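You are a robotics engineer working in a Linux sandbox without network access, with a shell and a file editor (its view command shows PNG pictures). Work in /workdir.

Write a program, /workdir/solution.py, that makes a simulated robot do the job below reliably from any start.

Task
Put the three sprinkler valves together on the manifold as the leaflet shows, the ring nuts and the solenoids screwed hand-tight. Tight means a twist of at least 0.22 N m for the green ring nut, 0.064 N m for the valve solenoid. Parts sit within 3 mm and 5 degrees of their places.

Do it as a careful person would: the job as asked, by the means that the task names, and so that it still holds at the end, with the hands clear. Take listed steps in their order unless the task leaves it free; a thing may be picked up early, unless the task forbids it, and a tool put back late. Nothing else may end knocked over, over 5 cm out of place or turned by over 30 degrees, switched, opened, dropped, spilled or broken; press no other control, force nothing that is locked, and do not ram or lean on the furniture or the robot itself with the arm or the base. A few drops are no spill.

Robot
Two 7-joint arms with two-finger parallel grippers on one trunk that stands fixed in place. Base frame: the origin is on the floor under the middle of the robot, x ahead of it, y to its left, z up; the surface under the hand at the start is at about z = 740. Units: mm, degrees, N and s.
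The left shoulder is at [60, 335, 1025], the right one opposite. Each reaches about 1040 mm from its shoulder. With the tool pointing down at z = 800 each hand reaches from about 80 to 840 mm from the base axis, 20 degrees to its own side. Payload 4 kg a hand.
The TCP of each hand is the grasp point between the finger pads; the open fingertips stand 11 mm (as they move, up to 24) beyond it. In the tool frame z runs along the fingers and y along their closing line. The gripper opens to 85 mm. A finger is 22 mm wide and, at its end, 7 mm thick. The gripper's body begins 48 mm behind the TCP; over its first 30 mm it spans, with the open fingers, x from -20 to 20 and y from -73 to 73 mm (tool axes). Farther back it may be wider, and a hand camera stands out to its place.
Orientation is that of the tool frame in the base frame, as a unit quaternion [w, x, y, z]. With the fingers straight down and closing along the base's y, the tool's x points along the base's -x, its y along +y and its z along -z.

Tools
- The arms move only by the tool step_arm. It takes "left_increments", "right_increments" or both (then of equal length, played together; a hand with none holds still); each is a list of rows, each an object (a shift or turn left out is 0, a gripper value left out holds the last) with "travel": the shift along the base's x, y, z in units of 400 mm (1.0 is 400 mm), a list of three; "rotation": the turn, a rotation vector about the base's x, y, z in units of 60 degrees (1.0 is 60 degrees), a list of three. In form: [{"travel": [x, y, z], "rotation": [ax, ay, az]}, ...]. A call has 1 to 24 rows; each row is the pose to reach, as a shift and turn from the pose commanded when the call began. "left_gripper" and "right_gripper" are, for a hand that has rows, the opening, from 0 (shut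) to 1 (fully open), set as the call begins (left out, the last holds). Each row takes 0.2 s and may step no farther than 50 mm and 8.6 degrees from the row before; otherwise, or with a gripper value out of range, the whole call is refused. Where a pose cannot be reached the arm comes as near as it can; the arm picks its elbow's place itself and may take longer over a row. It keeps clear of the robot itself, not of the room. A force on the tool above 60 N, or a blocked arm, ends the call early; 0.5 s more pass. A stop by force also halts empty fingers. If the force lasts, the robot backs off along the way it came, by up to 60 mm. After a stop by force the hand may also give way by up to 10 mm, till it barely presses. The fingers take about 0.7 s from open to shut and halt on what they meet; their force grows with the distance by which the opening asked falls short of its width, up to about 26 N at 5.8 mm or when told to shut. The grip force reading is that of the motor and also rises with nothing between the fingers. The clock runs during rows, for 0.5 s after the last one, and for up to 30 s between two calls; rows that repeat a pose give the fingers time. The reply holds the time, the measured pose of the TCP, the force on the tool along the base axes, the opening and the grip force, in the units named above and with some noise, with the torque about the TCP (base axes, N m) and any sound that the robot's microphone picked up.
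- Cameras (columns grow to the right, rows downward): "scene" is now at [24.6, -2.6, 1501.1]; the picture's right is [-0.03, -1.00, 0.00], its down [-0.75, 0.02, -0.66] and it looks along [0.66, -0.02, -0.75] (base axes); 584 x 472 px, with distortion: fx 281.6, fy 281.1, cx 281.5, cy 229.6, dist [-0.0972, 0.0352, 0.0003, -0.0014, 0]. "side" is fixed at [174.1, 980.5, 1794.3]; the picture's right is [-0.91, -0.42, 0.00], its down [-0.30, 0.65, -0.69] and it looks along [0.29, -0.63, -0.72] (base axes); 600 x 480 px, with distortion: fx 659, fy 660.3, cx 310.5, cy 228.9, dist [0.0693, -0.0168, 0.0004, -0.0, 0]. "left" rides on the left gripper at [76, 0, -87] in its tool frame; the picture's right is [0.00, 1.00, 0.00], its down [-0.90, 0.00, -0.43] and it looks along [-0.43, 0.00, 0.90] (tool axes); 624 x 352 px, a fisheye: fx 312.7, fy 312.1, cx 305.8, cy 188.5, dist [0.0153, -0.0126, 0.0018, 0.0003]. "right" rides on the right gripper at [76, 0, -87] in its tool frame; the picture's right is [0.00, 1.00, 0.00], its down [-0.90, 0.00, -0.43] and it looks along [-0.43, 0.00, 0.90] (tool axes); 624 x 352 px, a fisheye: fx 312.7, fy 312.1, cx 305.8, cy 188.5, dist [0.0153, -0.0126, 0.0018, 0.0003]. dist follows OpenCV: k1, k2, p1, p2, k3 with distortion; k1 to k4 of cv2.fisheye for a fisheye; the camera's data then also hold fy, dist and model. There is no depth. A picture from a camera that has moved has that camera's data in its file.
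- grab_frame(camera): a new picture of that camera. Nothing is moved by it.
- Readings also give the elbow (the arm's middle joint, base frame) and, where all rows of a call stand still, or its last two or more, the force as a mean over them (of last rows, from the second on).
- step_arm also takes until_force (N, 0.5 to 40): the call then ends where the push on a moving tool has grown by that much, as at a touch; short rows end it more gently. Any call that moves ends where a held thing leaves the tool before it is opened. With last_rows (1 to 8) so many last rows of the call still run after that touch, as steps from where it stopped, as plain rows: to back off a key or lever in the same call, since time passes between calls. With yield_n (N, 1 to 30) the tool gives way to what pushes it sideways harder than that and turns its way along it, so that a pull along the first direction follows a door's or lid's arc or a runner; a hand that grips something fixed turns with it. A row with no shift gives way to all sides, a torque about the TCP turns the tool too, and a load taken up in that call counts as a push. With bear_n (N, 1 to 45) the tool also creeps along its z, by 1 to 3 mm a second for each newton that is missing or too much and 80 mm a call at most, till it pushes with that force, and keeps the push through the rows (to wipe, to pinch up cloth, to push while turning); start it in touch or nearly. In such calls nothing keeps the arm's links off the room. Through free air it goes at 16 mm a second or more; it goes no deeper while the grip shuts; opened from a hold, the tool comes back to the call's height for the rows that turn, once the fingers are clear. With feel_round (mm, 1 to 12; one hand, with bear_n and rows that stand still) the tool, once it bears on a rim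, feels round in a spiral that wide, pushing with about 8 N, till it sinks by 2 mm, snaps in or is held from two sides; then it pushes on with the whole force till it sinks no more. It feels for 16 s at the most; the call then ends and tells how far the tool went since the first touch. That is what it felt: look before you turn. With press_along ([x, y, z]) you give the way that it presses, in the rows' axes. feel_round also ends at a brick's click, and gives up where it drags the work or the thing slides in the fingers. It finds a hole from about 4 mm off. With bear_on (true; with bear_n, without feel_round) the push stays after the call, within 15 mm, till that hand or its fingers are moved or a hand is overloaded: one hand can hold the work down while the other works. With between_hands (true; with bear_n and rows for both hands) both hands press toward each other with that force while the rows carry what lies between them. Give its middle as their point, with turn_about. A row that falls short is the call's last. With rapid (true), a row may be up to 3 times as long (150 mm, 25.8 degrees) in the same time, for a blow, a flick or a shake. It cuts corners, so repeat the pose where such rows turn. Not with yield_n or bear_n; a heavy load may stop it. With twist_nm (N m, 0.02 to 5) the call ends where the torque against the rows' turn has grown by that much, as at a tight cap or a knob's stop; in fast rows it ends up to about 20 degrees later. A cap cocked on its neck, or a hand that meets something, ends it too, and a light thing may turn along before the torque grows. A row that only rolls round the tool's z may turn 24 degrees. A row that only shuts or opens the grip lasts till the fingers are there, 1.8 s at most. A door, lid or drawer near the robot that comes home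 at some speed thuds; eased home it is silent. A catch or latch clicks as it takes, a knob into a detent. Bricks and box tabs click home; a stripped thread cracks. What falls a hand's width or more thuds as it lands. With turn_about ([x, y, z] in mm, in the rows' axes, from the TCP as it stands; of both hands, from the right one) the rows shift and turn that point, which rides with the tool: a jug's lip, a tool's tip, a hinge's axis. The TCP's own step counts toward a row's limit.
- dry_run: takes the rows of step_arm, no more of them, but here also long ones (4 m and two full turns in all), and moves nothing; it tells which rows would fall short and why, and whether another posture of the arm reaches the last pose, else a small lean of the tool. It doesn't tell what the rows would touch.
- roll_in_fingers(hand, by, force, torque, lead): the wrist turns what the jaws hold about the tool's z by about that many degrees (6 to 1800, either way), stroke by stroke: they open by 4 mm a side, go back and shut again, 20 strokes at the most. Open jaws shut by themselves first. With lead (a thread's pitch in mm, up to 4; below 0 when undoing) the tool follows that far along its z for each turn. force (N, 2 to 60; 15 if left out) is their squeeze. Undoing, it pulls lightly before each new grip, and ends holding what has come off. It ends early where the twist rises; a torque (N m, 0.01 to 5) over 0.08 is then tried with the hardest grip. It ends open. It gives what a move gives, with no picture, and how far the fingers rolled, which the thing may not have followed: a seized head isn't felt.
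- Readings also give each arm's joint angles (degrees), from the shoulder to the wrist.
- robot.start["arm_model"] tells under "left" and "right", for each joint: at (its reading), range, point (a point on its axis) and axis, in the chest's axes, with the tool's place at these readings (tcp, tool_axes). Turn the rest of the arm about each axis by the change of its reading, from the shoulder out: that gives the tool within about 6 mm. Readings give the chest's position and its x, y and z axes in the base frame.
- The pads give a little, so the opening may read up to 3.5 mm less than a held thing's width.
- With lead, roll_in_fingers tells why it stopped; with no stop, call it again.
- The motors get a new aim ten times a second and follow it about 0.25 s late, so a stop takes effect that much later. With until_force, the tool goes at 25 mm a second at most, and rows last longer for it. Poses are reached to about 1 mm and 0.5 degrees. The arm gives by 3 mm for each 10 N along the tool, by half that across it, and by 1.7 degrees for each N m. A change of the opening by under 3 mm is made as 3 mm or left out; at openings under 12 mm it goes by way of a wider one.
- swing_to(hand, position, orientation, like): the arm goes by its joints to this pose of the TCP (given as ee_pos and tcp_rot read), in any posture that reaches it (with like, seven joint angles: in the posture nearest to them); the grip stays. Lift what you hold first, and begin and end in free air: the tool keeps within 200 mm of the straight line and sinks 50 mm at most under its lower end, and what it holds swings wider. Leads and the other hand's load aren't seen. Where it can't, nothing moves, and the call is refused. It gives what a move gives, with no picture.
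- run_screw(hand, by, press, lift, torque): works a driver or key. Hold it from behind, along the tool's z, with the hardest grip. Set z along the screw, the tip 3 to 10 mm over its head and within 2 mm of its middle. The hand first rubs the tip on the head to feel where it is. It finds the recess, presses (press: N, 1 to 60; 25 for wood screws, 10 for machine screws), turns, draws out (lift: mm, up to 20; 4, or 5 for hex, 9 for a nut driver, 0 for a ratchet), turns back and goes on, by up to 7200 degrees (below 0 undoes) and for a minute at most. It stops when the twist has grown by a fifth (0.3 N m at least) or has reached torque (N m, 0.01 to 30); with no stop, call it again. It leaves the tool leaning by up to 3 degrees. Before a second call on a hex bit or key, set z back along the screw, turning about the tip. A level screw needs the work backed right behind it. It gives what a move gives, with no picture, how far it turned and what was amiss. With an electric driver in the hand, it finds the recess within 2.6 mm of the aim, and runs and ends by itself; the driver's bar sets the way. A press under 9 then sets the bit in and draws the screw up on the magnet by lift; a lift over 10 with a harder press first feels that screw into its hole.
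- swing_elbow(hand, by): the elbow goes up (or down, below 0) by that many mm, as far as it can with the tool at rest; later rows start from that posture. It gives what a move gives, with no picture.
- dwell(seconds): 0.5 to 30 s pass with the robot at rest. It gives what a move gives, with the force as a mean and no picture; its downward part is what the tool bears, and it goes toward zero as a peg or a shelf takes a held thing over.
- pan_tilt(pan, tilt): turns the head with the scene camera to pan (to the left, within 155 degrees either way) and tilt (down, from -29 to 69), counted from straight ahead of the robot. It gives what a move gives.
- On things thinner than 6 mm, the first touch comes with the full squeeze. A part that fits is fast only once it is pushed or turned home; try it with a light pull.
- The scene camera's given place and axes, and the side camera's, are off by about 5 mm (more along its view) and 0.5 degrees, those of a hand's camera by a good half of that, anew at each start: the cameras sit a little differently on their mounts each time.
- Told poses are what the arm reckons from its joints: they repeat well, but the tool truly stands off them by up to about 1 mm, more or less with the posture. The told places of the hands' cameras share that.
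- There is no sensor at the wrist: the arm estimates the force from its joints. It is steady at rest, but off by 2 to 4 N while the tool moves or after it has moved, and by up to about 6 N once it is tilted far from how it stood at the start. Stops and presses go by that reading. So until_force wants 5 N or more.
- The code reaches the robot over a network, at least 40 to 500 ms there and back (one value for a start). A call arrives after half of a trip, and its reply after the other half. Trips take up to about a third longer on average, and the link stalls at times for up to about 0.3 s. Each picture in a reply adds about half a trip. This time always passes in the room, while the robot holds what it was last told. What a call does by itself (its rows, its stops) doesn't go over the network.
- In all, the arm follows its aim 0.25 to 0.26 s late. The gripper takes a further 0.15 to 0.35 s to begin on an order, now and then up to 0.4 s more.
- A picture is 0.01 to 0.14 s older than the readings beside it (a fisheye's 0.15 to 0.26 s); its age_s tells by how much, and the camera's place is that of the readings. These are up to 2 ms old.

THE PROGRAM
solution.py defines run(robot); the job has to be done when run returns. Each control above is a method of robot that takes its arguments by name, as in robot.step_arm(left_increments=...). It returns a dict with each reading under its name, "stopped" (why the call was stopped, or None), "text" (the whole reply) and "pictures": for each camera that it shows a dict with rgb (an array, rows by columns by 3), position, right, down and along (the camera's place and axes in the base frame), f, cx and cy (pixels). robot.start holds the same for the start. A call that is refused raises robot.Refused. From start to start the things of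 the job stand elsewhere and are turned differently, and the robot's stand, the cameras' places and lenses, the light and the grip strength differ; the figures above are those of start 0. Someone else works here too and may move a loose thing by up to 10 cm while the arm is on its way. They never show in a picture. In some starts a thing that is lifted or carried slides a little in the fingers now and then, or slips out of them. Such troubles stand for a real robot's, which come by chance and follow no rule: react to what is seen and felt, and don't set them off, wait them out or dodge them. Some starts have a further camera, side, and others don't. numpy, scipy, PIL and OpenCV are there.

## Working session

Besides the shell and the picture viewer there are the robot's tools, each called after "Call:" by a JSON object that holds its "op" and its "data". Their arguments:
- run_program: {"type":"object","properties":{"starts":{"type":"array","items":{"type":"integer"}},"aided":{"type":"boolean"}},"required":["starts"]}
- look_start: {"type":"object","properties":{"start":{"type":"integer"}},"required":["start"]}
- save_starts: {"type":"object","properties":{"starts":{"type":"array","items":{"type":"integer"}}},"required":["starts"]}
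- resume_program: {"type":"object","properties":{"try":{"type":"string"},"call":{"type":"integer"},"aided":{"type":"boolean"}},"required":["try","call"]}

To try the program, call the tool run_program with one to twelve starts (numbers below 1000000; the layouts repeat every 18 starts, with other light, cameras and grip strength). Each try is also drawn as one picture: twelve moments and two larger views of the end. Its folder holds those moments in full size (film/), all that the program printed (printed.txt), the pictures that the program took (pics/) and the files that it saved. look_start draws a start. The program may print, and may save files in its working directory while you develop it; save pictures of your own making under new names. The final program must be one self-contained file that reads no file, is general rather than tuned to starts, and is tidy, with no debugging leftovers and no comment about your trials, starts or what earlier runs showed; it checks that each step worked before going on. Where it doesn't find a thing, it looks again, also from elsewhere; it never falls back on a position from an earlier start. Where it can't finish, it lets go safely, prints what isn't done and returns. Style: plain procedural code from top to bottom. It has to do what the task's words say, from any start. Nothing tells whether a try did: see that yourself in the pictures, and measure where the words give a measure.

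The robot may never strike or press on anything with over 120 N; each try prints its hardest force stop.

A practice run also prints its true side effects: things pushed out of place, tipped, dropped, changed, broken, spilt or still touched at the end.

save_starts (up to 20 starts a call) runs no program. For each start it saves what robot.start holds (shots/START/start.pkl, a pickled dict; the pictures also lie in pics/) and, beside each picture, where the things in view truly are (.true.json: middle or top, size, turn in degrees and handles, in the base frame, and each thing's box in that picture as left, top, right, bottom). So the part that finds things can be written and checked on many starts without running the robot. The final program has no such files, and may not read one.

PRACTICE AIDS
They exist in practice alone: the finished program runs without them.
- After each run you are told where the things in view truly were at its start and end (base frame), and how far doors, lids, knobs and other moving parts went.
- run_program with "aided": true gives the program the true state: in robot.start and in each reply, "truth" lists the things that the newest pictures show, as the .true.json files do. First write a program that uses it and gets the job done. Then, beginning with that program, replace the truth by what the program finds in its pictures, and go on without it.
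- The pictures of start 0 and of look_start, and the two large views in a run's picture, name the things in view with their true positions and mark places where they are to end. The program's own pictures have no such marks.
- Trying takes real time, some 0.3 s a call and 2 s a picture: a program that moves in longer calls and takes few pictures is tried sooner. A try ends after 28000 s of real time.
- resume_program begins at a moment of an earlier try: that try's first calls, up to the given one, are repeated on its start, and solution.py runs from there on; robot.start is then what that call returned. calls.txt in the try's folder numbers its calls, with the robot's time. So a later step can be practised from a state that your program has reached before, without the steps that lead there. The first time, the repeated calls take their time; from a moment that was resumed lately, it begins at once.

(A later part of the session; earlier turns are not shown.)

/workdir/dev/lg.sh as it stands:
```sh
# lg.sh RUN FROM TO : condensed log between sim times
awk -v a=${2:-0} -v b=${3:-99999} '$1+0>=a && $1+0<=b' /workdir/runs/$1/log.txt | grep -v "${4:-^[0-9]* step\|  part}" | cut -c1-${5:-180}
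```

Call:
{"op": "run_program", "data": {"starts": [162,163,164,165,166,167,169,170,172,173,174,186], "aided": true}}

```text
start 162: the program ran to its end; ended at 1929 s after 912 calls; force stops 0; side effects: none; picture: runs/033_start162/film.png
truly, at the start (base frame, mm): sprinkler manifold middle [551.0, 62.0, 773.0], turned 92.0 degrees; valve diaphragm middle [514.0, 290.0, 753.0], turned -30.0 degrees; valve spring middle [591.0, 321.0, 749.0], turned -148.0 degrees; valve bonnet middle [345.0, -60.0, 756.0], turned -176.0 degrees; valve diaphragm middle [781.0, 388.0, 753.0], turned 146.0 degrees; valve spring middle [430.0, 165.0, 749.0], turned 166.0 degrees; valve bonnet middle [402.0, -154.0, 756.0], turned -100.0 degrees; valve diaphragm middle [678.0, 109.0, 753.0], turned -14.0 degrees; valve spring middle [656.0, 330.0, 749.0], turned 119.0 degrees; valve bonnet middle [587.0, -146.0, 756.0], turned 110.0 degrees; green ring nut middle [500.0, -233.0, 749.0], turned 78.0 degrees; valve solenoid middle [461.0, -152.0, 754.0], turned -124.0 degrees; green ring nut middle [413.0, -340.0, 749.0], turned 122.0 degrees; valve solenoid middle [404.0, 223.0, 754.0], turned -45.0 degrees; green ring nut middle [636.0, -281.0, 749.0], turned -90.0 degrees; valve solenoid middle [330.0, 359.0, 754.0], turned -30.0 degrees
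truly, at the end (base frame, mm): sprinkler manifold middle [556.0, 61.0, 773.0], turned 93.0 degrees; valve bonnet middle [575.0, -33.0, 816.0], turned -161.0 degrees; valve diaphragm middle [567.0, 156.0, 800.0], turned 109.0 degrees; valve spring middle [567.0, 156.0, 808.0], turned 176.0 degrees; valve bonnet middle [571.0, 62.0, 816.0], turned -73.0 degrees; valve diaphragm middle [576.0, -33.0, 800.0], turned -32.0 degrees; valve spring middle [571.0, 61.0, 808.0], turned 103.0 degrees; valve bonnet middle [567.0, 156.0, 816.0], turned 138.0 degrees; green ring nut middle [571.0, 62.0, 805.0], turned 168.0 degrees; valve solenoid middle [575.0, -33.0, 849.0], turned 24.0 degrees; green ring nut middle [576.0, -33.0, 805.0], turned -18.0 degrees; valve solenoid middle [571.0, 62.0, 849.0], turned 106.0 degrees; green ring nut middle [567.0, 157.0, 805.0], turned 145.0 degrees; valve solenoid middle [567.0, 156.0, 849.0], turned 86.0 degrees; pipe elbow middle [900.0, -400.0, 764.0], turned -65.0 degrees; hose clip middle [870.0, -510.0, 746.0], turned -20.0 degrees
All three valves are built, and their ring nuts and solenoids are tight.

start 163: the program ran to its end; ended at 1607 s after 770 calls; force stops 0; side effects: none; picture: runs/033_start163/film.png
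truly, at the start (base frame, mm): sprinkler manifold middle [480.0, 200.0, 773.0], turned -90.0 degrees; valve diaphragm middle [422.0, 447.0, 753.0], turned 149.0 degrees; valve spring middle [621.0, 433.0, 749.0], turned -94.0 degrees; valve bonnet middle [708.0, -20.0, 756.0], turned 65.0 degrees; valve diaphragm middle [633.0, 188.0, 753.0], turned -148.0 degrees; valve spring middle [615.0, 269.0, 749.0], turned -152.0 degrees; valve bonnet middle [328.0, -157.0, 756.0], turned -97.0 degrees; valve diaphragm middle [631.0, 337.0, 753.0], turned 20.0 degrees; valve spring middle [351.0, 585.0, 749.0], turned 122.0 degrees; valve bonnet middle [354.0, -59.0, 756.0], turned 142.0 degrees; green ring nut middle [468.0, -222.0, 749.0], turned -71.0 degrees; valve solenoid middle [329.0, 327.0, 754.0], turned -51.0 degrees; green ring nut middle [444.0, -76.0, 749.0], turned -171.0 degrees; valve solenoid middle [268.0, 276.0, 754.0], turned 148.0 degrees; green ring nut middle [546.0, -129.0, 749.0], turned -90.0 degrees; valve solenoid middle [347.0, 93.0, 754.0], turned 85.0 degrees
truly, at the end (base frame, mm): sprinkler manifold middle [479.0, 197.0, 773.0], turned -89.0 degrees; valve diaphragm middle [463.0, 292.0, 800.0], turned 121.0 degrees; valve spring middle [464.0, 196.0, 808.0], turned -114.0 degrees; valve bonnet middle [465.0, 102.0, 816.0], turned 66.0 degrees; valve diaphragm middle [466.0, 102.0, 800.0], turned -179.0 degrees; valve spring middle [466.0, 103.0, 808.0], turned -178.0 degrees; valve bonnet middle [465.0, 197.0, 816.0], turned -68.0 degrees; valve diaphragm middle [464.0, 197.0, 800.0], turned -7.0 degrees; valve spring middle [462.0, 292.0, 808.0], turned 70.0 degrees; valve bonnet middle [463.0, 292.0, 816.0], turned -172.0 degrees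; green ring nut middle [465.0, 102.0, 805.0], turned 149.0 degrees; valve solenoid middle [465.0, 197.0, 849.0], turned 87.0 degrees; green ring nut middle [463.0, 292.0, 805.0], turned 51.0 degrees; valve solenoid middle [465.0, 102.0, 849.0], turned 48.0 degrees; green ring nut middle [464.0, 197.0, 805.0], turned 99.0 degrees; valve solenoid middle [463.0, 292.0, 849.0], turned -107.0 degrees
All three valves are built, and their ring nuts and solenoids are tight.

start 164: the program ran to its end; ended at 1682 s after 803 calls; force stops 0; side effects: none; picture: runs/033_start164/film.png
truly, at the start (base frame, mm): sprinkler manifold middle [510.0, 94.0, 773.0], turned 87.0 degrees; valve diaphragm middle [415.0, 415.0, 753.0], turned 96.0 degrees; valve spring middle [421.0, 532.0, 749.0], turned 119.0 degrees; valve bonnet middle [403.0, -203.0, 756.0], turned 70.0 degrees; valve diaphragm middle [332.0, 266.0, 753.0], turned 168.0 degrees; valve spring middle [482.0, 300.0, 749.0], turned 53.0 degrees; valve bonnet middle [375.0, -87.0, 756.0], turned 175.0 degrees; valve diaphragm middle [586.0, 436.0, 753.0], turned -168.0 degrees; valve spring middle [443.0, 315.0, 749.0], turned 84.0 degrees; valve bonnet middle [654.0, -77.0, 756.0], turned -61.0 degrees; green ring nut middle [410.0, -293.0, 749.0], turned 84.0 degrees; valve solenoid middle [400.0, 353.0, 754.0], turned -25.0 degrees; green ring nut middle [572.0, -199.0, 749.0], turned 87.0 degrees; valve solenoid middle [346.0, 173.0, 754.0], turned 61.0 degrees; green ring nut middle [698.0, -228.0, 749.0], turned -97.0 degrees; valve solenoid middle [649.0, 24.0, 754.0], turned -166.0 degrees
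truly, at the end (base frame, mm): sprinkler manifold middle [516.0, 95.0, 773.0], turned 87.0 degrees; valve diaphragm middle [537.0, 189.0, 800.0], turned 68.0 degrees; valve spring middle [525.0, 0.0, 808.0], turned 57.0 degrees; valve bonnet middle [525.0, -1.0, 816.0], turned 86.0 degrees; valve diaphragm middle [531.0, 94.0, 800.0], turned 154.0 degrees; valve bonnet middle [531.0, 94.0, 816.0], turned -156.0 degrees; valve diaphragm middle [526.0, 0.0, 800.0], turned 146.0 degrees; valve bonnet middle [536.0, 189.0, 816.0], turned -33.0 degrees; green ring nut middle [536.0, 189.0, 805.0], turned -57.0 degrees; valve solenoid middle [531.0, 94.0, 849.0], turned 37.0 degrees; green ring nut middle [531.0, 94.0, 805.0], turned -160.0 degrees; valve solenoid middle [536.0, 189.0, 849.0], turned 62.0 degrees; green ring nut middle [525.0, 0.0, 805.0], turned 112.0 degrees; valve solenoid middle [525.0, -1.0, 849.0], turned -9.0 degrees; pipe elbow middle [900.0, -400.0, 764.0], turned -65.0 degrees; hose clip middle [870.0, -510.0, 746.0], turned -20.0 degrees
All three valves are built, and their ring nuts and solenoids are tight.

start 165: the program ran to its end; ended at 2065 s after 942 calls; force stops 0; side effects: none; picture: runs/033_start165/film.png
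truly, at the start (base frame, mm): sprinkler manifold middle [465.0, 151.0, 773.0], turned -98.0 degrees; valve diaphragm middle [544.0, 523.0, 753.0], turned -91.0 degrees; valve spring middle [599.0, 224.0, 749.0], turned 53.0 degrees; valve bonnet middle [322.0, -214.0, 756.0], turned 89.0 degrees; valve diaphragm middle [370.0, 473.0, 753.0], turned -98.0 degrees; valve spring middle [355.0, 395.0, 749.0], turned 178.0 degrees; valve bonnet middle [323.0, -325.0, 756.0], turned 84.0 degrees; valve diaphragm middle [576.0, 388.0, 753.0], turned -55.0 degrees; valve spring middle [511.0, 430.0, 749.0], turned 14.0 degrees; valve bonnet middle [520.0, -132.0, 756.0], turned -95.0 degrees; green ring nut middle [428.0, -139.0, 749.0], turned -58.0 degrees; valve solenoid middle [218.0, 304.0, 754.0], turned 34.0 degrees; green ring nut middle [302.0, -127.0, 749.0], turned -57.0 degrees; valve solenoid middle [205.0, -131.0, 754.0], turned 176.0 degrees; green ring nut middle [559.0, -247.0, 749.0], turned 146.0 degrees; valve solenoid middle [315.0, 333.0, 754.0], turned -6.0 degrees
truly, at the end (base frame, mm): sprinkler manifold middle [472.0, 152.0, 773.0], turned -98.0 degrees; valve diaphragm middle [457.0, 154.0, 800.0], turned -136.0 degrees; valve spring middle [458.0, 153.0, 808.0], turned 128.0 degrees; valve bonnet middle [444.0, 60.0, 816.0], turned 116.0 degrees; valve diaphragm middle [471.0, 248.0, 800.0], turned -144.0 degrees; valve spring middle [444.0, 61.0, 808.0], turned 134.0 degrees; valve bonnet middle [457.0, 154.0, 816.0], turned 129.0 degrees; valve diaphragm middle [443.0, 60.0, 800.0], turned -99.0 degrees; valve spring middle [471.0, 249.0, 808.0], turned -15.0 degrees; valve bonnet middle [471.0, 248.0, 816.0], turned -66.0 degrees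; green ring nut middle [457.0, 154.0, 805.0], turned 148.0 degrees; valve solenoid middle [471.0, 248.0, 849.0], turned 93.0 degrees; green ring nut middle [471.0, 248.0, 805.0], turned 160.0 degrees; valve solenoid middle [444.0, 60.0, 849.0], turned -123.0 degrees; green ring nut middle [444.0, 60.0, 805.0], turned 61.0 degrees; valve solenoid middle [457.0, 154.0, 849.0], turned -138.0 degrees
All three valves are built, and their ring nuts and solenoids are tight.

start 166: the program ran to its end; ended at 2170 s after 961 calls; force stops 0; side effects: none; picture: runs/033_start166/film.png
truly, at the start (base frame, mm): sprinkler manifold middle [530.0, 150.0, 773.0], turned -90.0 degrees; valve diaphragm middle [411.0, 351.0, 753.0], turned -89.0 degrees; valve spring middle [678.0, 221.0, 749.0], turned 70.0 degrees; valve bonnet middle [460.0, -55.0, 756.0], turned 112.0 degrees; valve diaphragm middle [600.0, 394.0, 753.0], turned 80.0 degrees; valve spring middle [328.0, 302.0, 749.0], turned 48.0 degrees; valve bonnet middle [342.0, -4.0, 756.0], turned 137.0 degrees; valve diaphragm middle [748.0, 500.0, 753.0], turned -134.0 degrees; valve spring middle [658.0, 325.0, 749.0], turned 4.0 degrees; valve bonnet middle [645.0, -42.0, 756.0], turned -176.0 degrees; green ring nut middle [337.0, -228.0, 749.0], turned -113.0 degrees; valve solenoid middle [409.0, 503.0, 754.0], turned 171.0 degrees; green ring nut middle [463.0, -251.0, 749.0], turned 140.0 degrees; valve solenoid middle [425.0, 83.0, 754.0], turned -12.0 degrees; green ring nut middle [567.0, -136.0, 749.0], turned -138.0 degrees; valve solenoid middle [474.0, -147.0, 754.0], turned -43.0 degrees
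truly, at the end (base frame, mm): sprinkler manifold middle [529.0, 145.0, 773.0], turned -90.0 degrees; valve diaphragm middle [514.0, 145.0, 800.0], turned -120.0 degrees; valve spring middle [514.0, 145.0, 808.0], turned 141.0 degrees; valve bonnet middle [515.0, 240.0, 816.0], turned 141.0 degrees; valve diaphragm middle [515.0, 240.0, 800.0], turned 63.0 degrees; valve spring middle [514.0, 50.0, 808.0], turned 33.0 degrees; valve bonnet middle [514.0, 50.0, 816.0], turned 155.0 degrees; valve diaphragm middle [514.0, 50.0, 800.0], turned 175.0 degrees; valve spring middle [516.0, 240.0, 808.0], turned 0.0 degrees; valve bonnet middle [514.0, 145.0, 816.0], turned -163.0 degrees; green ring nut middle [514.0, 50.0, 805.0], turned 89.0 degrees; valve solenoid middle [514.0, 145.0, 849.0], turned -80.0 degrees; green ring nut middle [514.0, 145.0, 805.0], turned -76.0 degrees; valve solenoid middle [514.0, 50.0, 849.0], turned -37.0 degrees; green ring nut middle [515.0, 240.0, 805.0], turned 66.0 degrees; valve solenoid middle [515.0, 240.0, 849.0], turned -105.0 degrees
All three valves are built, and their ring nuts and solenoids are tight.

start 167: the program ran to its end; ended at 1669 s after 765 calls; force stops 0; side effects: none; picture: runs/033_start167/film.png
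truly, at the start (base frame, mm): sprinkler manifold middle [430.0, 250.0, 773.0], turned -90.0 degrees; valve diaphragm middle [306.0, 432.0, 753.0], turned 106.0 degrees; valve spring middle [218.0, 419.0, 749.0], turned -4.0 degrees; valve bonnet middle [373.0, 46.0, 756.0], turned -5.0 degrees; valve diaphragm middle [502.0, 460.0, 753.0], turned -31.0 degrees; valve spring middle [550.0, 297.0, 749.0], turned -81.0 degrees; valve bonnet middle [593.0, 226.0, 756.0], turned 46.0 degrees; valve diaphragm middle [522.0, 571.0, 753.0], turned 38.0 degrees; valve spring middle [423.0, 434.0, 749.0], turned 85.0 degrees; valve bonnet middle [577.0, 87.0, 756.0], turned -120.0 degrees; green ring nut middle [531.0, -8.0, 749.0], turned -31.0 degrees; valve solenoid middle [362.0, 588.0, 754.0], turned 39.0 degrees; green ring nut middle [303.0, -54.0, 749.0], turned -55.0 degrees; valve solenoid middle [243.0, 177.0, 754.0], turned -50.0 degrees; green ring nut middle [421.0, -92.0, 749.0], turned -120.0 degrees; valve solenoid middle [215.0, 42.0, 754.0], turned 141.0 degrees
truly, at the end (base frame, mm): sprinkler manifold middle [433.0, 248.0, 773.0], turned -91.0 degrees; valve diaphragm middle [417.0, 153.0, 800.0], turned 60.0 degrees; valve spring middle [416.0, 152.0, 808.0], turned 41.0 degrees; valve bonnet middle [419.0, 342.0, 816.0], turned 41.0 degrees; valve diaphragm middle [419.0, 343.0, 800.0], turned -50.0 degrees; valve spring middle [419.0, 343.0, 808.0], turned -54.0 degrees; valve bonnet middle [417.0, 248.0, 816.0], turned 11.0 degrees; valve diaphragm middle [418.0, 248.0, 800.0], turned -9.0 degrees; valve spring middle [418.0, 247.0, 808.0], turned 41.0 degrees; valve bonnet middle [417.0, 152.0, 816.0], turned -135.0 degrees; green ring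 nut middle [418.0, 248.0, 805.0], turned -70.0 degrees; valve solenoid middle [419.0, 342.0, 849.0], turned 103.0 degrees; green ring nut middle [419.0, 343.0, 805.0], turned 68.0 degrees; valve solenoid middle [417.0, 152.0, 849.0], turned -12.0 degrees; green ring nut middle [417.0, 153.0, 805.0], turned 69.0 degrees; valve solenoid middle [417.0, 248.0, 849.0], turned 86.0 degrees
All three valves are built, and their ring nuts and solenoids are tight.

start 169: the program ran to its end; ended at 1595 s after 768 calls; force stops 0; side effects: none; picture: runs/033_start169/film.png
truly, at the start (base frame, mm): sprinkler manifold middle [414.0, 148.0, 773.0], turned -93.0 degrees; valve diaphragm middle [446.0, 471.0, 753.0], turned 151.0 degrees; valve spring middle [589.0, 362.0, 749.0], turned 105.0 degrees; valve bonnet middle [501.0, -60.0, 756.0], turned 30.0 degrees; valve diaphragm middle [300.0, 369.0, 753.0], turned 107.0 degrees; valve spring middle [366.0, 451.0, 749.0], turned 50.0 degrees; valve bonnet middle [443.0, -263.0, 756.0], turned 164.0 degrees; valve diaphragm middle [231.0, 309.0, 753.0], turned 143.0 degrees; valve spring middle [726.0, 436.0, 749.0], turned 40.0 degrees; valve bonnet middle [475.0, 344.0, 756.0], turned -2.0 degrees; green ring nut middle [273.0, -228.0, 749.0], turned 82.0 degrees; valve solenoid middle [552.0, 150.0, 754.0], turned 93.0 degrees; green ring nut middle [439.0, -163.0, 749.0], turned 11.0 degrees; valve solenoid middle [207.0, -153.0, 754.0], turned 133.0 degrees; green ring nut middle [607.0, -105.0, 749.0], turned 66.0 degrees; valve solenoid middle [268.0, 29.0, 754.0], turned 22.0 degrees
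truly, at the end (base frame, mm): sprinkler manifold middle [415.0, 143.0, 773.0], turned -93.0 degrees; valve diaphragm middle [405.0, 239.0, 800.0], turned 103.0 degrees; valve bonnet middle [405.0, 238.0, 816.0], turned 64.0 degrees; valve diaphragm middle [400.0, 144.0, 800.0], turned 60.0 degrees; valve spring middle [404.0, 238.0, 808.0], turned 24.0 degrees; valve bonnet middle [395.0, 49.0, 816.0], turned -180.0 degrees; valve diaphragm middle [395.0, 49.0, 800.0], turned 112.0 degrees; valve spring middle [396.0, 49.0, 808.0], turned -5.0 degrees; valve bonnet middle [400.0, 143.0, 816.0], turned -47.0 degrees; green ring nut middle [395.0, 49.0, 805.0], turned -74.0 degrees; valve solenoid middle [395.0, 49.0, 849.0], turned -18.0 degrees; green ring nut middle [400.0, 143.0, 805.0], turned -160.0 degrees; valve solenoid middle [405.0, 238.0, 849.0], turned 70.0 degrees; green ring nut middle [405.0, 238.0, 805.0], turned -169.0 degrees; valve solenoid middle [400.0, 143.0, 849.0], turned 161.0 degrees; pipe elbow middle [800.0, -350.0, 764.0], turned -65.0 degrees
All three valves are built, and their ring nuts and solenoids are tight.

start 170: the program ran to its end; ended at 1723 s after 815 calls; force stops 0; side effects: none; picture: runs/033_start170/film.png
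truly, at the start (base frame, mm): sprinkler manifold middle [613.0, 101.0, 773.0], turned -84.0 degrees; valve diaphragm middle [685.0, 336.0, 753.0], turned 19.0 degrees; valve spring middle [474.0, 245.0, 749.0], turned 157.0 degrees; valve bonnet middle [498.0, -135.0, 756.0], turned -45.0 degrees; valve diaphragm middle [584.0, 351.0, 753.0], turned 136.0 degrees; valve spring middle [575.0, 428.0, 749.0], turned 90.0 degrees; valve bonnet middle [426.0, -232.0, 756.0], turned -121.0 degrees; valve diaphragm middle [816.0, 169.0, 753.0], turned -169.0 degrees; valve spring middle [738.0, 385.0, 749.0], turned 57.0 degrees; valve bonnet middle [660.0, -263.0, 756.0], turned 96.0 degrees; green ring nut middle [805.0, -112.0, 749.0], turned -2.0 degrees; valve solenoid middle [761.0, 168.0, 754.0], turned 6.0 degrees; green ring nut middle [775.0, 68.0, 749.0], turned 40.0 degrees; valve solenoid middle [453.0, 301.0, 754.0], turned -138.0 degrees; green ring nut middle [510.0, -315.0, 749.0], turned 179.0 degrees; valve solenoid middle [600.0, -162.0, 754.0], turned 56.0 degrees
truly, at the end (base frame, mm): sprinkler manifold middle [616.0, 101.0, 773.0], turned -84.0 degrees; valve diaphragm middle [592.0, 194.0, 800.0], turned 3.0 degrees; valve spring middle [612.0, 4.0, 808.0], turned 142.0 degrees; valve bonnet middle [592.0, 194.0, 816.0], turned -14.0 degrees; valve diaphragm middle [602.0, 99.0, 800.0], turned 107.0 degrees; valve spring middle [593.0, 194.0, 808.0], turned 60.0 degrees; valve bonnet middle [602.0, 99.0, 816.0], turned -74.0 degrees; valve diaphragm middle [611.0, 5.0, 800.0], turned 162.0 degrees; valve spring middle [602.0, 99.0, 808.0], turned 27.0 degrees; valve bonnet middle [612.0, 5.0, 816.0], turned 97.0 degrees; green ring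 nut middle [611.0, 5.0, 805.0], turned 111.0 degrees; valve solenoid middle [602.0, 99.0, 849.0], turned -115.0 degrees; green ring nut middle [602.0, 99.0, 805.0], turned -161.0 degrees; valve solenoid middle [612.0, 5.0, 849.0], turned 144.0 degrees; green ring nut middle [592.0, 194.0, 805.0], turned 7.0 degrees; valve solenoid middle [592.0, 194.0, 849.0], turned -24.0 degrees
All three valves are built, and their ring nuts and solenoids are tight.

start 172: the program ran to its end; ended at 1645 s after 760 calls; force stops 0; side effects: none; picture: runs/033_start172/film.png
truly, at the start (base frame, mm): sprinkler manifold middle [499.0, 110.0, 773.0], turned -92.0 degrees; valve diaphragm middle [300.0, 178.0, 753.0], turned 156.0 degrees; valve spring middle [501.0, 479.0, 749.0], turned 47.0 degrees; valve bonnet middle [370.0, -81.0, 756.0], turned 92.0 degrees; valve diaphragm middle [345.0, 366.0, 753.0], turned 79.0 degrees; valve spring middle [552.0, 363.0, 749.0], turned 133.0 degrees; valve bonnet middle [581.0, -270.0, 756.0], turned 39.0 degrees; valve diaphragm middle [581.0, 459.0, 753.0], turned 120.0 degrees; valve spring middle [628.0, 215.0, 749.0], turned -112.0 degrees; valve bonnet middle [576.0, -130.0, 756.0], turned 33.0 degrees; green ring nut middle [366.0, -299.0, 749.0], turned 36.0 degrees; valve solenoid middle [315.0, 295.0, 754.0], turned -102.0 degrees; green ring nut middle [443.0, -165.0, 749.0], turned -116.0 degrees; valve solenoid middle [607.0, 318.0, 754.0], turned 109.0 degrees; green ring nut middle [763.0, -143.0, 749.0], turned -158.0 degrees; valve solenoid middle [300.0, 11.0, 754.0], turned 122.0 degrees
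truly, at the end (base frame, mm): sprinkler manifold middle [504.0, 110.0, 773.0], turned -91.0 degrees; valve spring middle [491.0, 206.0, 808.0], turned 18.0 degrees; valve bonnet middle [491.0, 206.0, 816.0], turned 122.0 degrees; valve diaphragm middle [491.0, 205.0, 800.0], turned 50.0 degrees; valve spring middle [489.0, 111.0, 808.0], turned 106.0 degrees; valve bonnet middle [487.0, 15.0, 816.0], turned 40.0 degrees; valve diaphragm middle [489.0, 110.0, 800.0], turned 76.0 degrees; valve spring middle [486.0, 15.0, 808.0], turned -141.0 degrees; valve bonnet middle [489.0, 110.0, 816.0], turned 34.0 degrees; green ring nut middle [489.0, 111.0, 805.0], turned -120.0 degrees; valve solenoid middle [489.0, 110.0, 849.0], turned -117.0 degrees; green ring nut middle [491.0, 206.0, 805.0], turned 89.0 degrees; valve solenoid middle [487.0, 15.0, 849.0], turned 161.0 degrees; green ring nut middle [487.0, 16.0, 805.0], turned 15.0 degrees; valve solenoid middle [491.0, 206.0, 849.0], turned -177.0 degrees; pipe elbow middle [900.0, -400.0, 764.0], turned -65.0 degrees
All three valves are built, and their ring nuts and solenoids are tight.

start 173: the program ran to its end; ended at 1951 s after 832 calls; force stops 0; side effects: none; picture: runs/033_start173/film.png
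truly, at the start (base frame, mm): sprinkler manifold middle [635.0, 76.0, 773.0], turned -90.0 degrees; valve diaphragm middle [516.0, 374.0, 753.0], turned -128.0 degrees; valve spring middle [522.0, 145.0, 749.0], turned 71.0 degrees; valve bonnet middle [497.0, -120.0, 756.0], turned 64.0 degrees; valve diaphragm middle [871.0, 364.0, 753.0], turned -5.0 degrees; valve spring middle [641.0, 284.0, 749.0], turned -156.0 degrees; valve bonnet middle [579.0, -161.0, 756.0], turned -50.0 degrees; valve diaphragm middle [595.0, 487.0, 753.0], turned 79.0 degrees; valve spring middle [763.0, 174.0, 749.0], turned 82.0 degrees; valve bonnet middle [760.0, -152.0, 756.0], turned 158.0 degrees; green ring nut middle [454.0, -210.0, 749.0], turned 19.0 degrees; valve solenoid middle [455.0, 368.0, 754.0], turned 12.0 degrees; green ring nut middle [495.0, -346.0, 749.0], turned 15.0 degrees; valve solenoid middle [550.0, 292.0, 754.0], turned 180.0 degrees; green ring nut middle [593.0, -269.0, 749.0], turned 72.0 degrees; valve solenoid middle [762.0, -43.0, 754.0], turned -92.0 degrees
truly, at the end (base frame, mm): sprinkler manifold middle [643.0, 72.0, 773.0], turned -89.0 degrees; valve diaphragm middle [627.0, 167.0, 800.0], turned -157.0 degrees; valve bonnet middle [626.0, 167.0, 816.0], turned 95.0 degrees; valve diaphragm middle [630.0, -22.0, 800.0], turned -50.0 degrees; valve spring middle [628.0, 167.0, 808.0], turned -169.0 degrees; valve bonnet middle [628.0, 72.0, 816.0], turned -19.0 degrees; valve diaphragm middle [629.0, 72.0, 800.0], turned 36.0 degrees; valve spring middle [630.0, -22.0, 808.0], turned 50.0 degrees; valve bonnet middle [630.0, -23.0, 816.0], turned 173.0 degrees; green ring nut middle [626.0, 167.0, 805.0], turned -122.0 degrees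; valve solenoid middle [626.0, 167.0, 849.0], turned 59.0 degrees; green ring nut middle [628.0, 72.0, 805.0], turned 143.0 degrees; valve solenoid middle [628.0, 72.0, 849.0], turned -153.0 degrees; green ring nut middle [630.0, -23.0, 805.0], turned 170.0 degrees; valve solenoid middle [630.0, -23.0, 849.0], turned 152.0 degrees
All three valves are built, and their ring nuts and solenoids are tight.

start 174: the program ran to its end; ended at 1788 s after 794 calls; force stops 0; side effects: none; picture: runs/033_start174/film.png
truly, at the start (base frame, mm): sprinkler manifold middle [580.0, 200.0, 773.0], turned -90.0 degrees; valve diaphragm middle [859.0, 417.0, 753.0], turned 136.0 degrees; valve spring middle [585.0, 434.0, 749.0], turned -111.0 degrees; valve bonnet middle [672.0, -23.0, 756.0], turned -80.0 degrees; valve diaphragm middle [550.0, 608.0, 753.0], turned 9.0 degrees; valve spring middle [446.0, 487.0, 749.0], turned 178.0 degrees; valve bonnet middle [454.0, -155.0, 756.0], turned 114.0 degrees; valve diaphragm middle [739.0, 82.0, 753.0], turned -8.0 degrees; valve spring middle [687.0, 131.0, 749.0], turned -97.0 degrees; valve bonnet middle [662.0, -150.0, 756.0], turned -108.0 degrees; green ring nut middle [563.0, -151.0, 749.0], turned -86.0 degrees; valve solenoid middle [690.0, 346.0, 754.0], turned -75.0 degrees; green ring nut middle [548.0, -49.0, 749.0], turned -172.0 degrees; valve solenoid middle [453.0, -2.0, 754.0], turned -130.0 degrees; green ring nut middle [348.0, -81.0, 749.0], turned -166.0 degrees; valve solenoid middle [365.0, 20.0, 754.0], turned -60.0 degrees
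truly, at the end (base frame, mm): sprinkler manifold middle [585.0, 201.0, 773.0], turned -90.0 degrees; valve diaphragm middle [571.0, 106.0, 800.0], turned 120.0 degrees; valve spring middle [570.0, 200.0, 808.0], turned -127.0 degrees; valve bonnet middle [571.0, 201.0, 816.0], turned -65.0 degrees; valve diaphragm middle [571.0, 296.0, 800.0], turned -21.0 degrees; valve spring middle [571.0, 296.0, 808.0], turned 148.0 degrees; valve bonnet middle [571.0, 296.0, 816.0], turned 159.0 degrees; valve diaphragm middle [570.0, 201.0, 800.0], turned -7.0 degrees; valve spring middle [572.0, 106.0, 808.0], turned -115.0 degrees; valve bonnet middle [571.0, 106.0, 816.0], turned -78.0 degrees; green ring nut middle [570.0, 201.0, 805.0], turned 27.0 degrees; valve solenoid middle [571.0, 106.0, 849.0], turned -33.0 degrees; green ring nut middle [570.0, 296.0, 805.0], turned 33.0 degrees; valve solenoid middle [571.0, 201.0, 849.0], turned -73.0 degrees; green ring nut middle [571.0, 106.0, 805.0], turned 37.0 degrees; valve solenoid middle [571.0, 296.0, 849.0], turned -97.0 degrees
All three valves are built, and their ring nuts and solenoids are tight.

start 186: the program ran to its end; ended at 1523 s after 672 calls; force stops 0; side effects: none; picture: runs/033_start186/film.png
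truly, at the start (base frame, mm): sprinkler manifold middle [607.0, 245.0, 773.0], turned 77.0 degrees; valve diaphragm middle [634.0, 593.0, 753.0], turned 66.0 degrees; valve spring middle [460.0, 600.0, 749.0], turned 164.0 degrees; valve bonnet middle [552.0, 4.0, 756.0], turned 92.0 degrees; valve diaphragm middle [457.0, 461.0, 753.0], turned -170.0 degrees; valve spring middle [725.0, 503.0, 749.0], turned -124.0 degrees; valve bonnet middle [646.0, 3.0, 756.0], turned -59.0 degrees; valve diaphragm middle [550.0, 487.0, 753.0], turned -99.0 degrees; valve spring middle [698.0, 461.0, 749.0], turned 39.0 degrees; valve bonnet middle [391.0, 77.0, 756.0], turned -54.0 degrees; green ring nut middle [472.0, -12.0, 749.0], turned -63.0 degrees; valve solenoid middle [380.0, 416.0, 754.0], turned 14.0 degrees; green ring nut middle [516.0, -179.0, 749.0], turned -22.0 degrees; valve solenoid middle [405.0, 579.0, 754.0], turned -46.0 degrees; green ring nut middle [620.0, -89.0, 749.0], turned 77.0 degrees; valve solenoid middle [351.0, 289.0, 754.0], turned 178.0 degrees
truly, at the end (base frame, mm): sprinkler manifold middle [609.0, 245.0, 773.0], turned 76.0 degrees; valve diaphragm middle [646.0, 333.0, 800.0], turned 36.0 degrees; valve spring middle [645.0, 333.0, 808.0], turned 141.0 degrees; valve bonnet middle [601.0, 148.0, 816.0], turned 103.0 degrees; valve diaphragm middle [624.0, 241.0, 800.0], turned 159.0 degrees; valve spring middle [624.0, 241.0, 808.0], turned -139.0 degrees; valve bonnet middle [624.0, 241.0, 816.0], turned -45.0 degrees; valve diaphragm middle [601.0, 149.0, 800.0], turned -131.0 degrees; valve spring middle [600.0, 149.0, 808.0], turned 6.0 degrees; valve bonnet middle [645.0, 333.0, 816.0], turned -13.0 degrees; green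 ring nut middle [623.0, 241.0, 805.0], turned 141.0 degrees; valve solenoid middle [601.0, 148.0, 849.0], turned 92.0 degrees; green ring nut middle [646.0, 333.0, 805.0], turned 136.0 degrees; valve solenoid middle [624.0, 241.0, 849.0], turned 71.0 degrees; green ring nut middle [601.0, 149.0, 805.0], turned -167.0 degrees; valve solenoid middle [645.0, 333.0, 849.0], turned 115.0 degrees
All three valves are built, and their ring nuts and solenoids are tight.
```

```bash
cd /workdir; grep "TROUBLE\|UNTANGLE" runs/033_*/log.txt | cut -c1-150 | sed 's/runs.033_start//; s/.log.txt//'; cat dev/track.py | head -30
```

```text
162:656 TROUBLE the diaphragm slipped out of the fingers
162:1300 TROUBLE the nut slipped out of the fingers
162:1488 TROUBLE the solenoid slipped out of the fingers
164:264 TROUBLE the fingers missed the nut
165:480 TROUBLE no room for the fingers at the solenoid
165:572 TROUBLE the fingers missed the solenoid
165:587 TROUBLE the solenoid is not where it was seen
165:1020 TROUBLE no spring within reach
166:982 TROUBLE the fingers missed the nut
166:996 TROUBLE no clear way for the left hand
166:1014 UNTANGLE left [ 336.6 -198.4  981.7   89.8   -0.3] [ 51.8  44.7 -24.6  54.9  16.9  83.2  18.2]
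166:1658 TROUBLE the solenoid slipped out of the fingers
166:1899 TROUBLE the solenoid does not go into its place
167:410 TROUBLE the solenoid slipped out of the fingers
170:1347 TROUBLE no room for the fingers at the solenoid
174:560 TROUBLE the diaphragm is not where it was seen
174:1153 TROUBLE the nut is not where it was seen
# true places of one kind over a run, printed when they change
import sys,glob,pickle,numpy as np
run,kind=sys.argv[1:3]; a,b=(float(x) for x in (sys.argv[3:5] or (0,1e9))); last=None
for f in sorted(glob.glob(f'/workdir/runs/{run}/view*.pkl')):
    d=pickle.load(open(f,'rb'))
    if not a<=d['clock']<=b: continue
    T=sorted((tuple(int(round(x)) for x in t['centre']),t['tilt']) for t in d['truth'] or [] if t['name'].endswith(kind) and not 795<t['centre'][2]<852 or t['name'].endswith(kind) and d['world']['held'])
    if T!=last: print(f[-7:-4],round(d['clock']),T); last=T
```

```bash
cd /workdir; F="step\|guess\|elbow\|VIEW"; sed -n 455,700p runs/033_start165/log.txt | grep -v "$F\|  part" | cut -c1-190 | head -50; echo; sed -n 960,1075p runs/033_start165/log.txt | grep -v "$F" | cut -c1-190 | head -70
```

```text
957 held spring shift -0.00 TRUTH in tool d=[1.55 1.71 0.29] tilt 0
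957 on valve 1 diaphragm [452.9 153.8 800. ] [ 4.24 -0.53  0.  ] share 0.73
965 lowered [452.9 153.8 808. ] short -0.10 lateral [0.13 0.32]
972 on valve 1 spring [453.5 153.7 808. ] [ 0.59 -0.08  0.  ] share 0.47
972 presence spring 0.74
972 ===== build spring 2
1020 fixture manifold {at: [454. 156.   0.], yaw: 264, fit: 0.69} {at: [452. 154.   0.], yaw: 263.00, fit: 0.75}
1020 fixture holder {at: [266.  96.   0.], yaw: 92, fit: 0.87} {at: [266.  98.   0.], yaw: 90.00, fit: 0.92}
1020 TROUBLE no spring within reach
1020 ===== build spring 2
1076 fixture manifold {at: [454. 152.   0.], yaw: 264, fit: 0.67} {at: [454. 154.   0.], yaw: 262.00, fit: 0.73}
1076 fixture holder {at: [266.  96.   0.], yaw: 92, fit: 0.86} {at: [266.  96.   0.], yaw: 91.00, fit: 0.89}
1076 CHOICE spring [373.1 413.8 749. ] left [373.1 413.8 772.4 240.    0. ] True 17.30
1094 measured spring [370.7 414.  749. ] lean 0.00 0.00 like 1.33 TRUTH d=[0.26 0.03 0.  ] tilt 0
1094 GRASP spring left [370.7 414.  772.4 240.    0. ] True cost 17.04 opening 37.10
1117 held spring shift -0.00 TRUTH in tool d=[ 0.5  0.8 -0.4] tilt 0
1117 on valve 2 diaphragm [439.5  59.9 800. ] [-4.01  0.63  0.  ] share 0.64
1125 lowered [439.5  59.9 808. ] short 0.10 lateral [-0.07  0.24]
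1132 on valve 2 spring [440.   60.2 808. ] [0.47 0.33 0.  ] share 0.61
1132 presence spring 0.54
1132 ===== build bonnet 1
1132 CHOICE bonnet [ 322.4 -324.   756.5] left [ 322.4 -324.   775.8  150.     0. ] True 4.02
1141 measured bonnet [ 324.3 -325.6  756.5] lean 0.00 0.00 like 0.92 TRUTH d=[-1.35  0.55 -0.5 ] tilt 0
1141 GRASP bonnet left [ 324.3 -325.6  775.8  105.     0. ] True cost 4.02 opening 52.90
1164 held bonnet shift -0.00 TRUTH in tool d=[-0.34  0.29 -0.7 ] tilt 0
1164 on valve 1 valve [453.2 154.  795.4] [ 4.25 -0.43  0.  ] share 0.50
1173 lowered [453.2 154.  816.5] short 0.00 lateral [-0.36 -0.06]
1180 on valve 1 bonnet [452.8 154.1 816.5] [-0.32  0.16  0.  ] share 0.66
1180 presence bonnet 0.67
1180 ===== build bonnet 2
1180 CHOICE bonnet [ 321.2 -212.   756.5] left [ 321.2 -212.   775.8  105.     0. ] True 4.02
1189 measured bonnet [ 322.8 -213.6  756.5] lean 0.00 0.00 like 1.01 TRUTH d=[-0.81 -0.42 -0.5 ] tilt 0
1189 GRASP bonnet left [ 322.8 -213.6  775.8  105.     0. ] True cost 4.00 opening 52.90
1209 held bonnet shift -0.00 TRUTH in tool d=[0.34 0.46 0.1 ] tilt 0
1209 on valve 2 valve [439.7  59.6 795.4] [-4.07  0.16  0.  ] share 0.47
1217 lowered [439.7  59.6 816.5] short 0.20 lateral [-0.52 -0.29]
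1225 on valve 2 bonnet [439.6  59.8 816.5] [-0.16  0.2   0.  ] share 0.65
1225 presence bonnet 0.66
1225 ===== build nut 1
1225 CHOICE nut [ 428.9 -134.4  749. ] left [ 428.9 -134.4  763.7  120.     0. ] True 0.01
1232 measured nut [ 428.6 -138.5  749. ] lean 0.00 0.00 like 0.81 TRUTH d=[-0.64 -0.5   0.  ] tilt 0
1232 GRASP nut left [ 428.6 -138.5  763.7  120.     0. ] True cost 0.00 opening 78.40
1253 held nut shift -0.00 TRUTH in tool d=[-0.22 -0.18 -0.4 ] tilt 0
1253 on valve 1 bonnet [453.  154.6 816.5] [3.89 0.48 0.  ] share 0.70
1262 lowered [453.  154.6 812. ] short 0.10 lateral [-0.67 -0.84]
1312 rolled [456.8 154.1 823.4 -30.    0.3] [-12.   48.4 -56.8 105.5  48.7  54.2 143.2] None fingers rolled: 720.0 | strokes: 5
1329 on valve 1 nut [456.8 153.8 805. ] [ 3.86 -0.85  0.  ] share 0.35
1329 presence nut 0.92
1347 twist nut 43.01 z 820.60 [0.11 0.57 0.16] 
1352 twist nut 43.29 z 820.20 [0.22 0.57 0.17] 
```

```bash
cd /workdir; F="step\|guess\|elbow\|VIEW"; sed -n 965,1040p runs/033_start166/log.txt | grep -v "$F\|  part" | cut -c1-230 | head -30; echo; sed -n 1640,1990p runs/033_start166/log.txt | grep -v "$F\|  part" | cut -c1-190 | head -70
```

```text
(no output)
```

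```bash
cd /workdir; F="step\|guess\|elbow\|VIEW"; bash dev/lg.sh 033_start165 465 700 "$F\|  part\|fixture" 180 | head -40; python3 dev/track.py 033_start165 spring 0 1100; python3 dev/track.py 033_start165 solenoid 400 700
```

```text
480 measured solenoid [329.7 310.9 754. ] lean 90.00 61.78 like 0.66 TRUTH d=[0.26 0.05 0.  ] tilt 90
480 TROUBLE no room for the fingers at the solenoid
480 ===== build solenoid 0
485 CHOICE solenoid [329.7 310.9 754. ] right [ 329.3  310.2  770.2 -118.2  -15. ] False 34.28
508 measured solenoid [329.9 312.  754. ] lean 90.00 59.80 like 0.76 TRUTH d=[ 0.05 -0.98  0.  ] tilt 90
508 GRASP solenoid right [ 331.7  315.   770.  -120.2    0. ] False cost 34.01 opening 47.60
521 SET DOWN solenoid [338.  311.4 770.1 240.    0.1] lean 90.00 (706.10, 0.01, 75.75, 173.27, 1157.16)
532 CHOICE solenoid [336. 308. 754.] left [ 342.6  319.4  768.8 -120.    33. ] True 20.55
555 measured solenoid [336.4 307.3 754. ] lean 90.00 61.97 like 0.67 TRUTH d=[-0.44 -0.26  0.  ] tilt 90
555 GRASP solenoid left [ 342.6  318.8  768.8 -118.    33. ] True cost 20.68 opening 47.60
572 TROUBLE the fingers missed the solenoid
572 ===== build solenoid 0
576 CHOICE solenoid [336.4 307.3 754. ] left [ 342.6  318.8  768.8 -118.    33. ] True 29.52
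587 TROUBLE the solenoid is not where it was seen
587 ===== build solenoid 0
587 CHOICE solenoid [217.2 304.4 754. ] right [221.1 297.6 770.2 -60.  -15. ] False 36.27
608 measured solenoid [218.6 304.4 754. ] lean 90.00 123.10 like 0.83 TRUTH d=[-0.59 -0.39  0.  ] tilt 90
608 GRASP solenoid right [221.5 300.  769.2 -56.9 -30. ] False cost 35.92 opening 47.60
622 SET DOWN solenoid [480.  374.8 770.  270.  -30. ] lean 90.00 (696.10, 24.30, 47.19, 230.29, 1149.07)
636 CHOICE solenoid [480. 380. 754.] left [480.  395.  767.8 -90.   40. ] True 20.31
658 measured solenoid [473.  380.7 754. ] lean 90.00 92.08 like 0.69 TRUTH d=[-0.02  0.31  0.  ] tilt 90
658 GRASP solenoid left [472.5 395.7 767.8 -87.9  40. ] True cost 20.40 opening 47.60
672 SET DOWN solenoid [641.1 488.  779.4 120.  -49.9] lean 0.00 (586.85, 56.31, 65.58, 46.31, 1213.57)
695 CHOICE solenoid [648.  476.  763.5] left [648.  476.  779.7 135.    0. ] True 0.30
700 measured solenoid [649.  476.4 763.5] lean 0.00 0.00 like 0.68 TRUTH d=[-0.02 -0.45 -0.5 ] tilt 0
700 GRASP solenoid left [649.  476.4 779.7 135.    0. ] True cost 0.07 opening 47.60
001 10 [((355, 395, 749), 0), ((511, 430, 749), 0), ((599, 224, 749), 0)]
017 156 [((355, 395, 749), 0), ((424, 247, 844), 1), ((599, 224, 749), 0)]
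018 171 [((355, 395, 749), 0), ((599, 224, 749), 0)]
020 202 [((355, 395, 749), 0), ((464, 248, 808), 0), ((599, 224, 749), 0)]
021 218 [((355, 395, 749), 0), ((599, 224, 749), 0)]
023 249 [((355, 395, 749), 0), ((464, 248, 808), 0), ((599, 224, 749), 0)]
024 317 [((355, 395, 749), 0), ((599, 224, 749), 0)]
035 580 [((371, 414, 749), 0), ((599, 224, 749), 0)]
040 719 [((371, 414, 749), 0), ((466, 248, 808), 0), ((599, 224, 749), 0)]
041 779 [((371, 414, 749), 0), ((599, 224, 749), 0)]
044 868 [((371, 414, 749), 0), ((466, 248, 808), 0), ((599, 224, 749), 0)]
045 883 [((371, 414, 749), 0), ((599, 224, 749), 0)]
047 912 [((371, 414, 749), 0), ((466, 248, 808), 0), ((599, 224, 749), 0)]
048 928 [((371, 414, 749), 0), ((599, 224, 749), 0)]
050 957 [((371, 414, 749), 0), ((438, 191, 844), 0), ((466, 248, 808), 0)]
051 972 [((371, 414, 749), 0)]
027 400 [((205, -131, 754), 90), ((218, 304, 754), 90), ((315, 333, 754), 90)]
032 480 [((205, -131, 754), 90), ((218, 304, 754), 90), ((330, 311, 754), 90)]
034 555 [((205, -131, 754), 90), ((218, 304, 754), 90), ((336, 307, 754), 90)]
035 580 [((205, -131, 754), 90), ((218, 304, 754), 90), ((353, 387, 754), 90)]
038 658 [((205, -131, 754), 90), ((353, 387, 754), 90), ((473, 381, 754), 90)]
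039 700 [((205, -131, 754), 90), ((353, 387, 754), 90), ((649, 476, 763), 0)]
```

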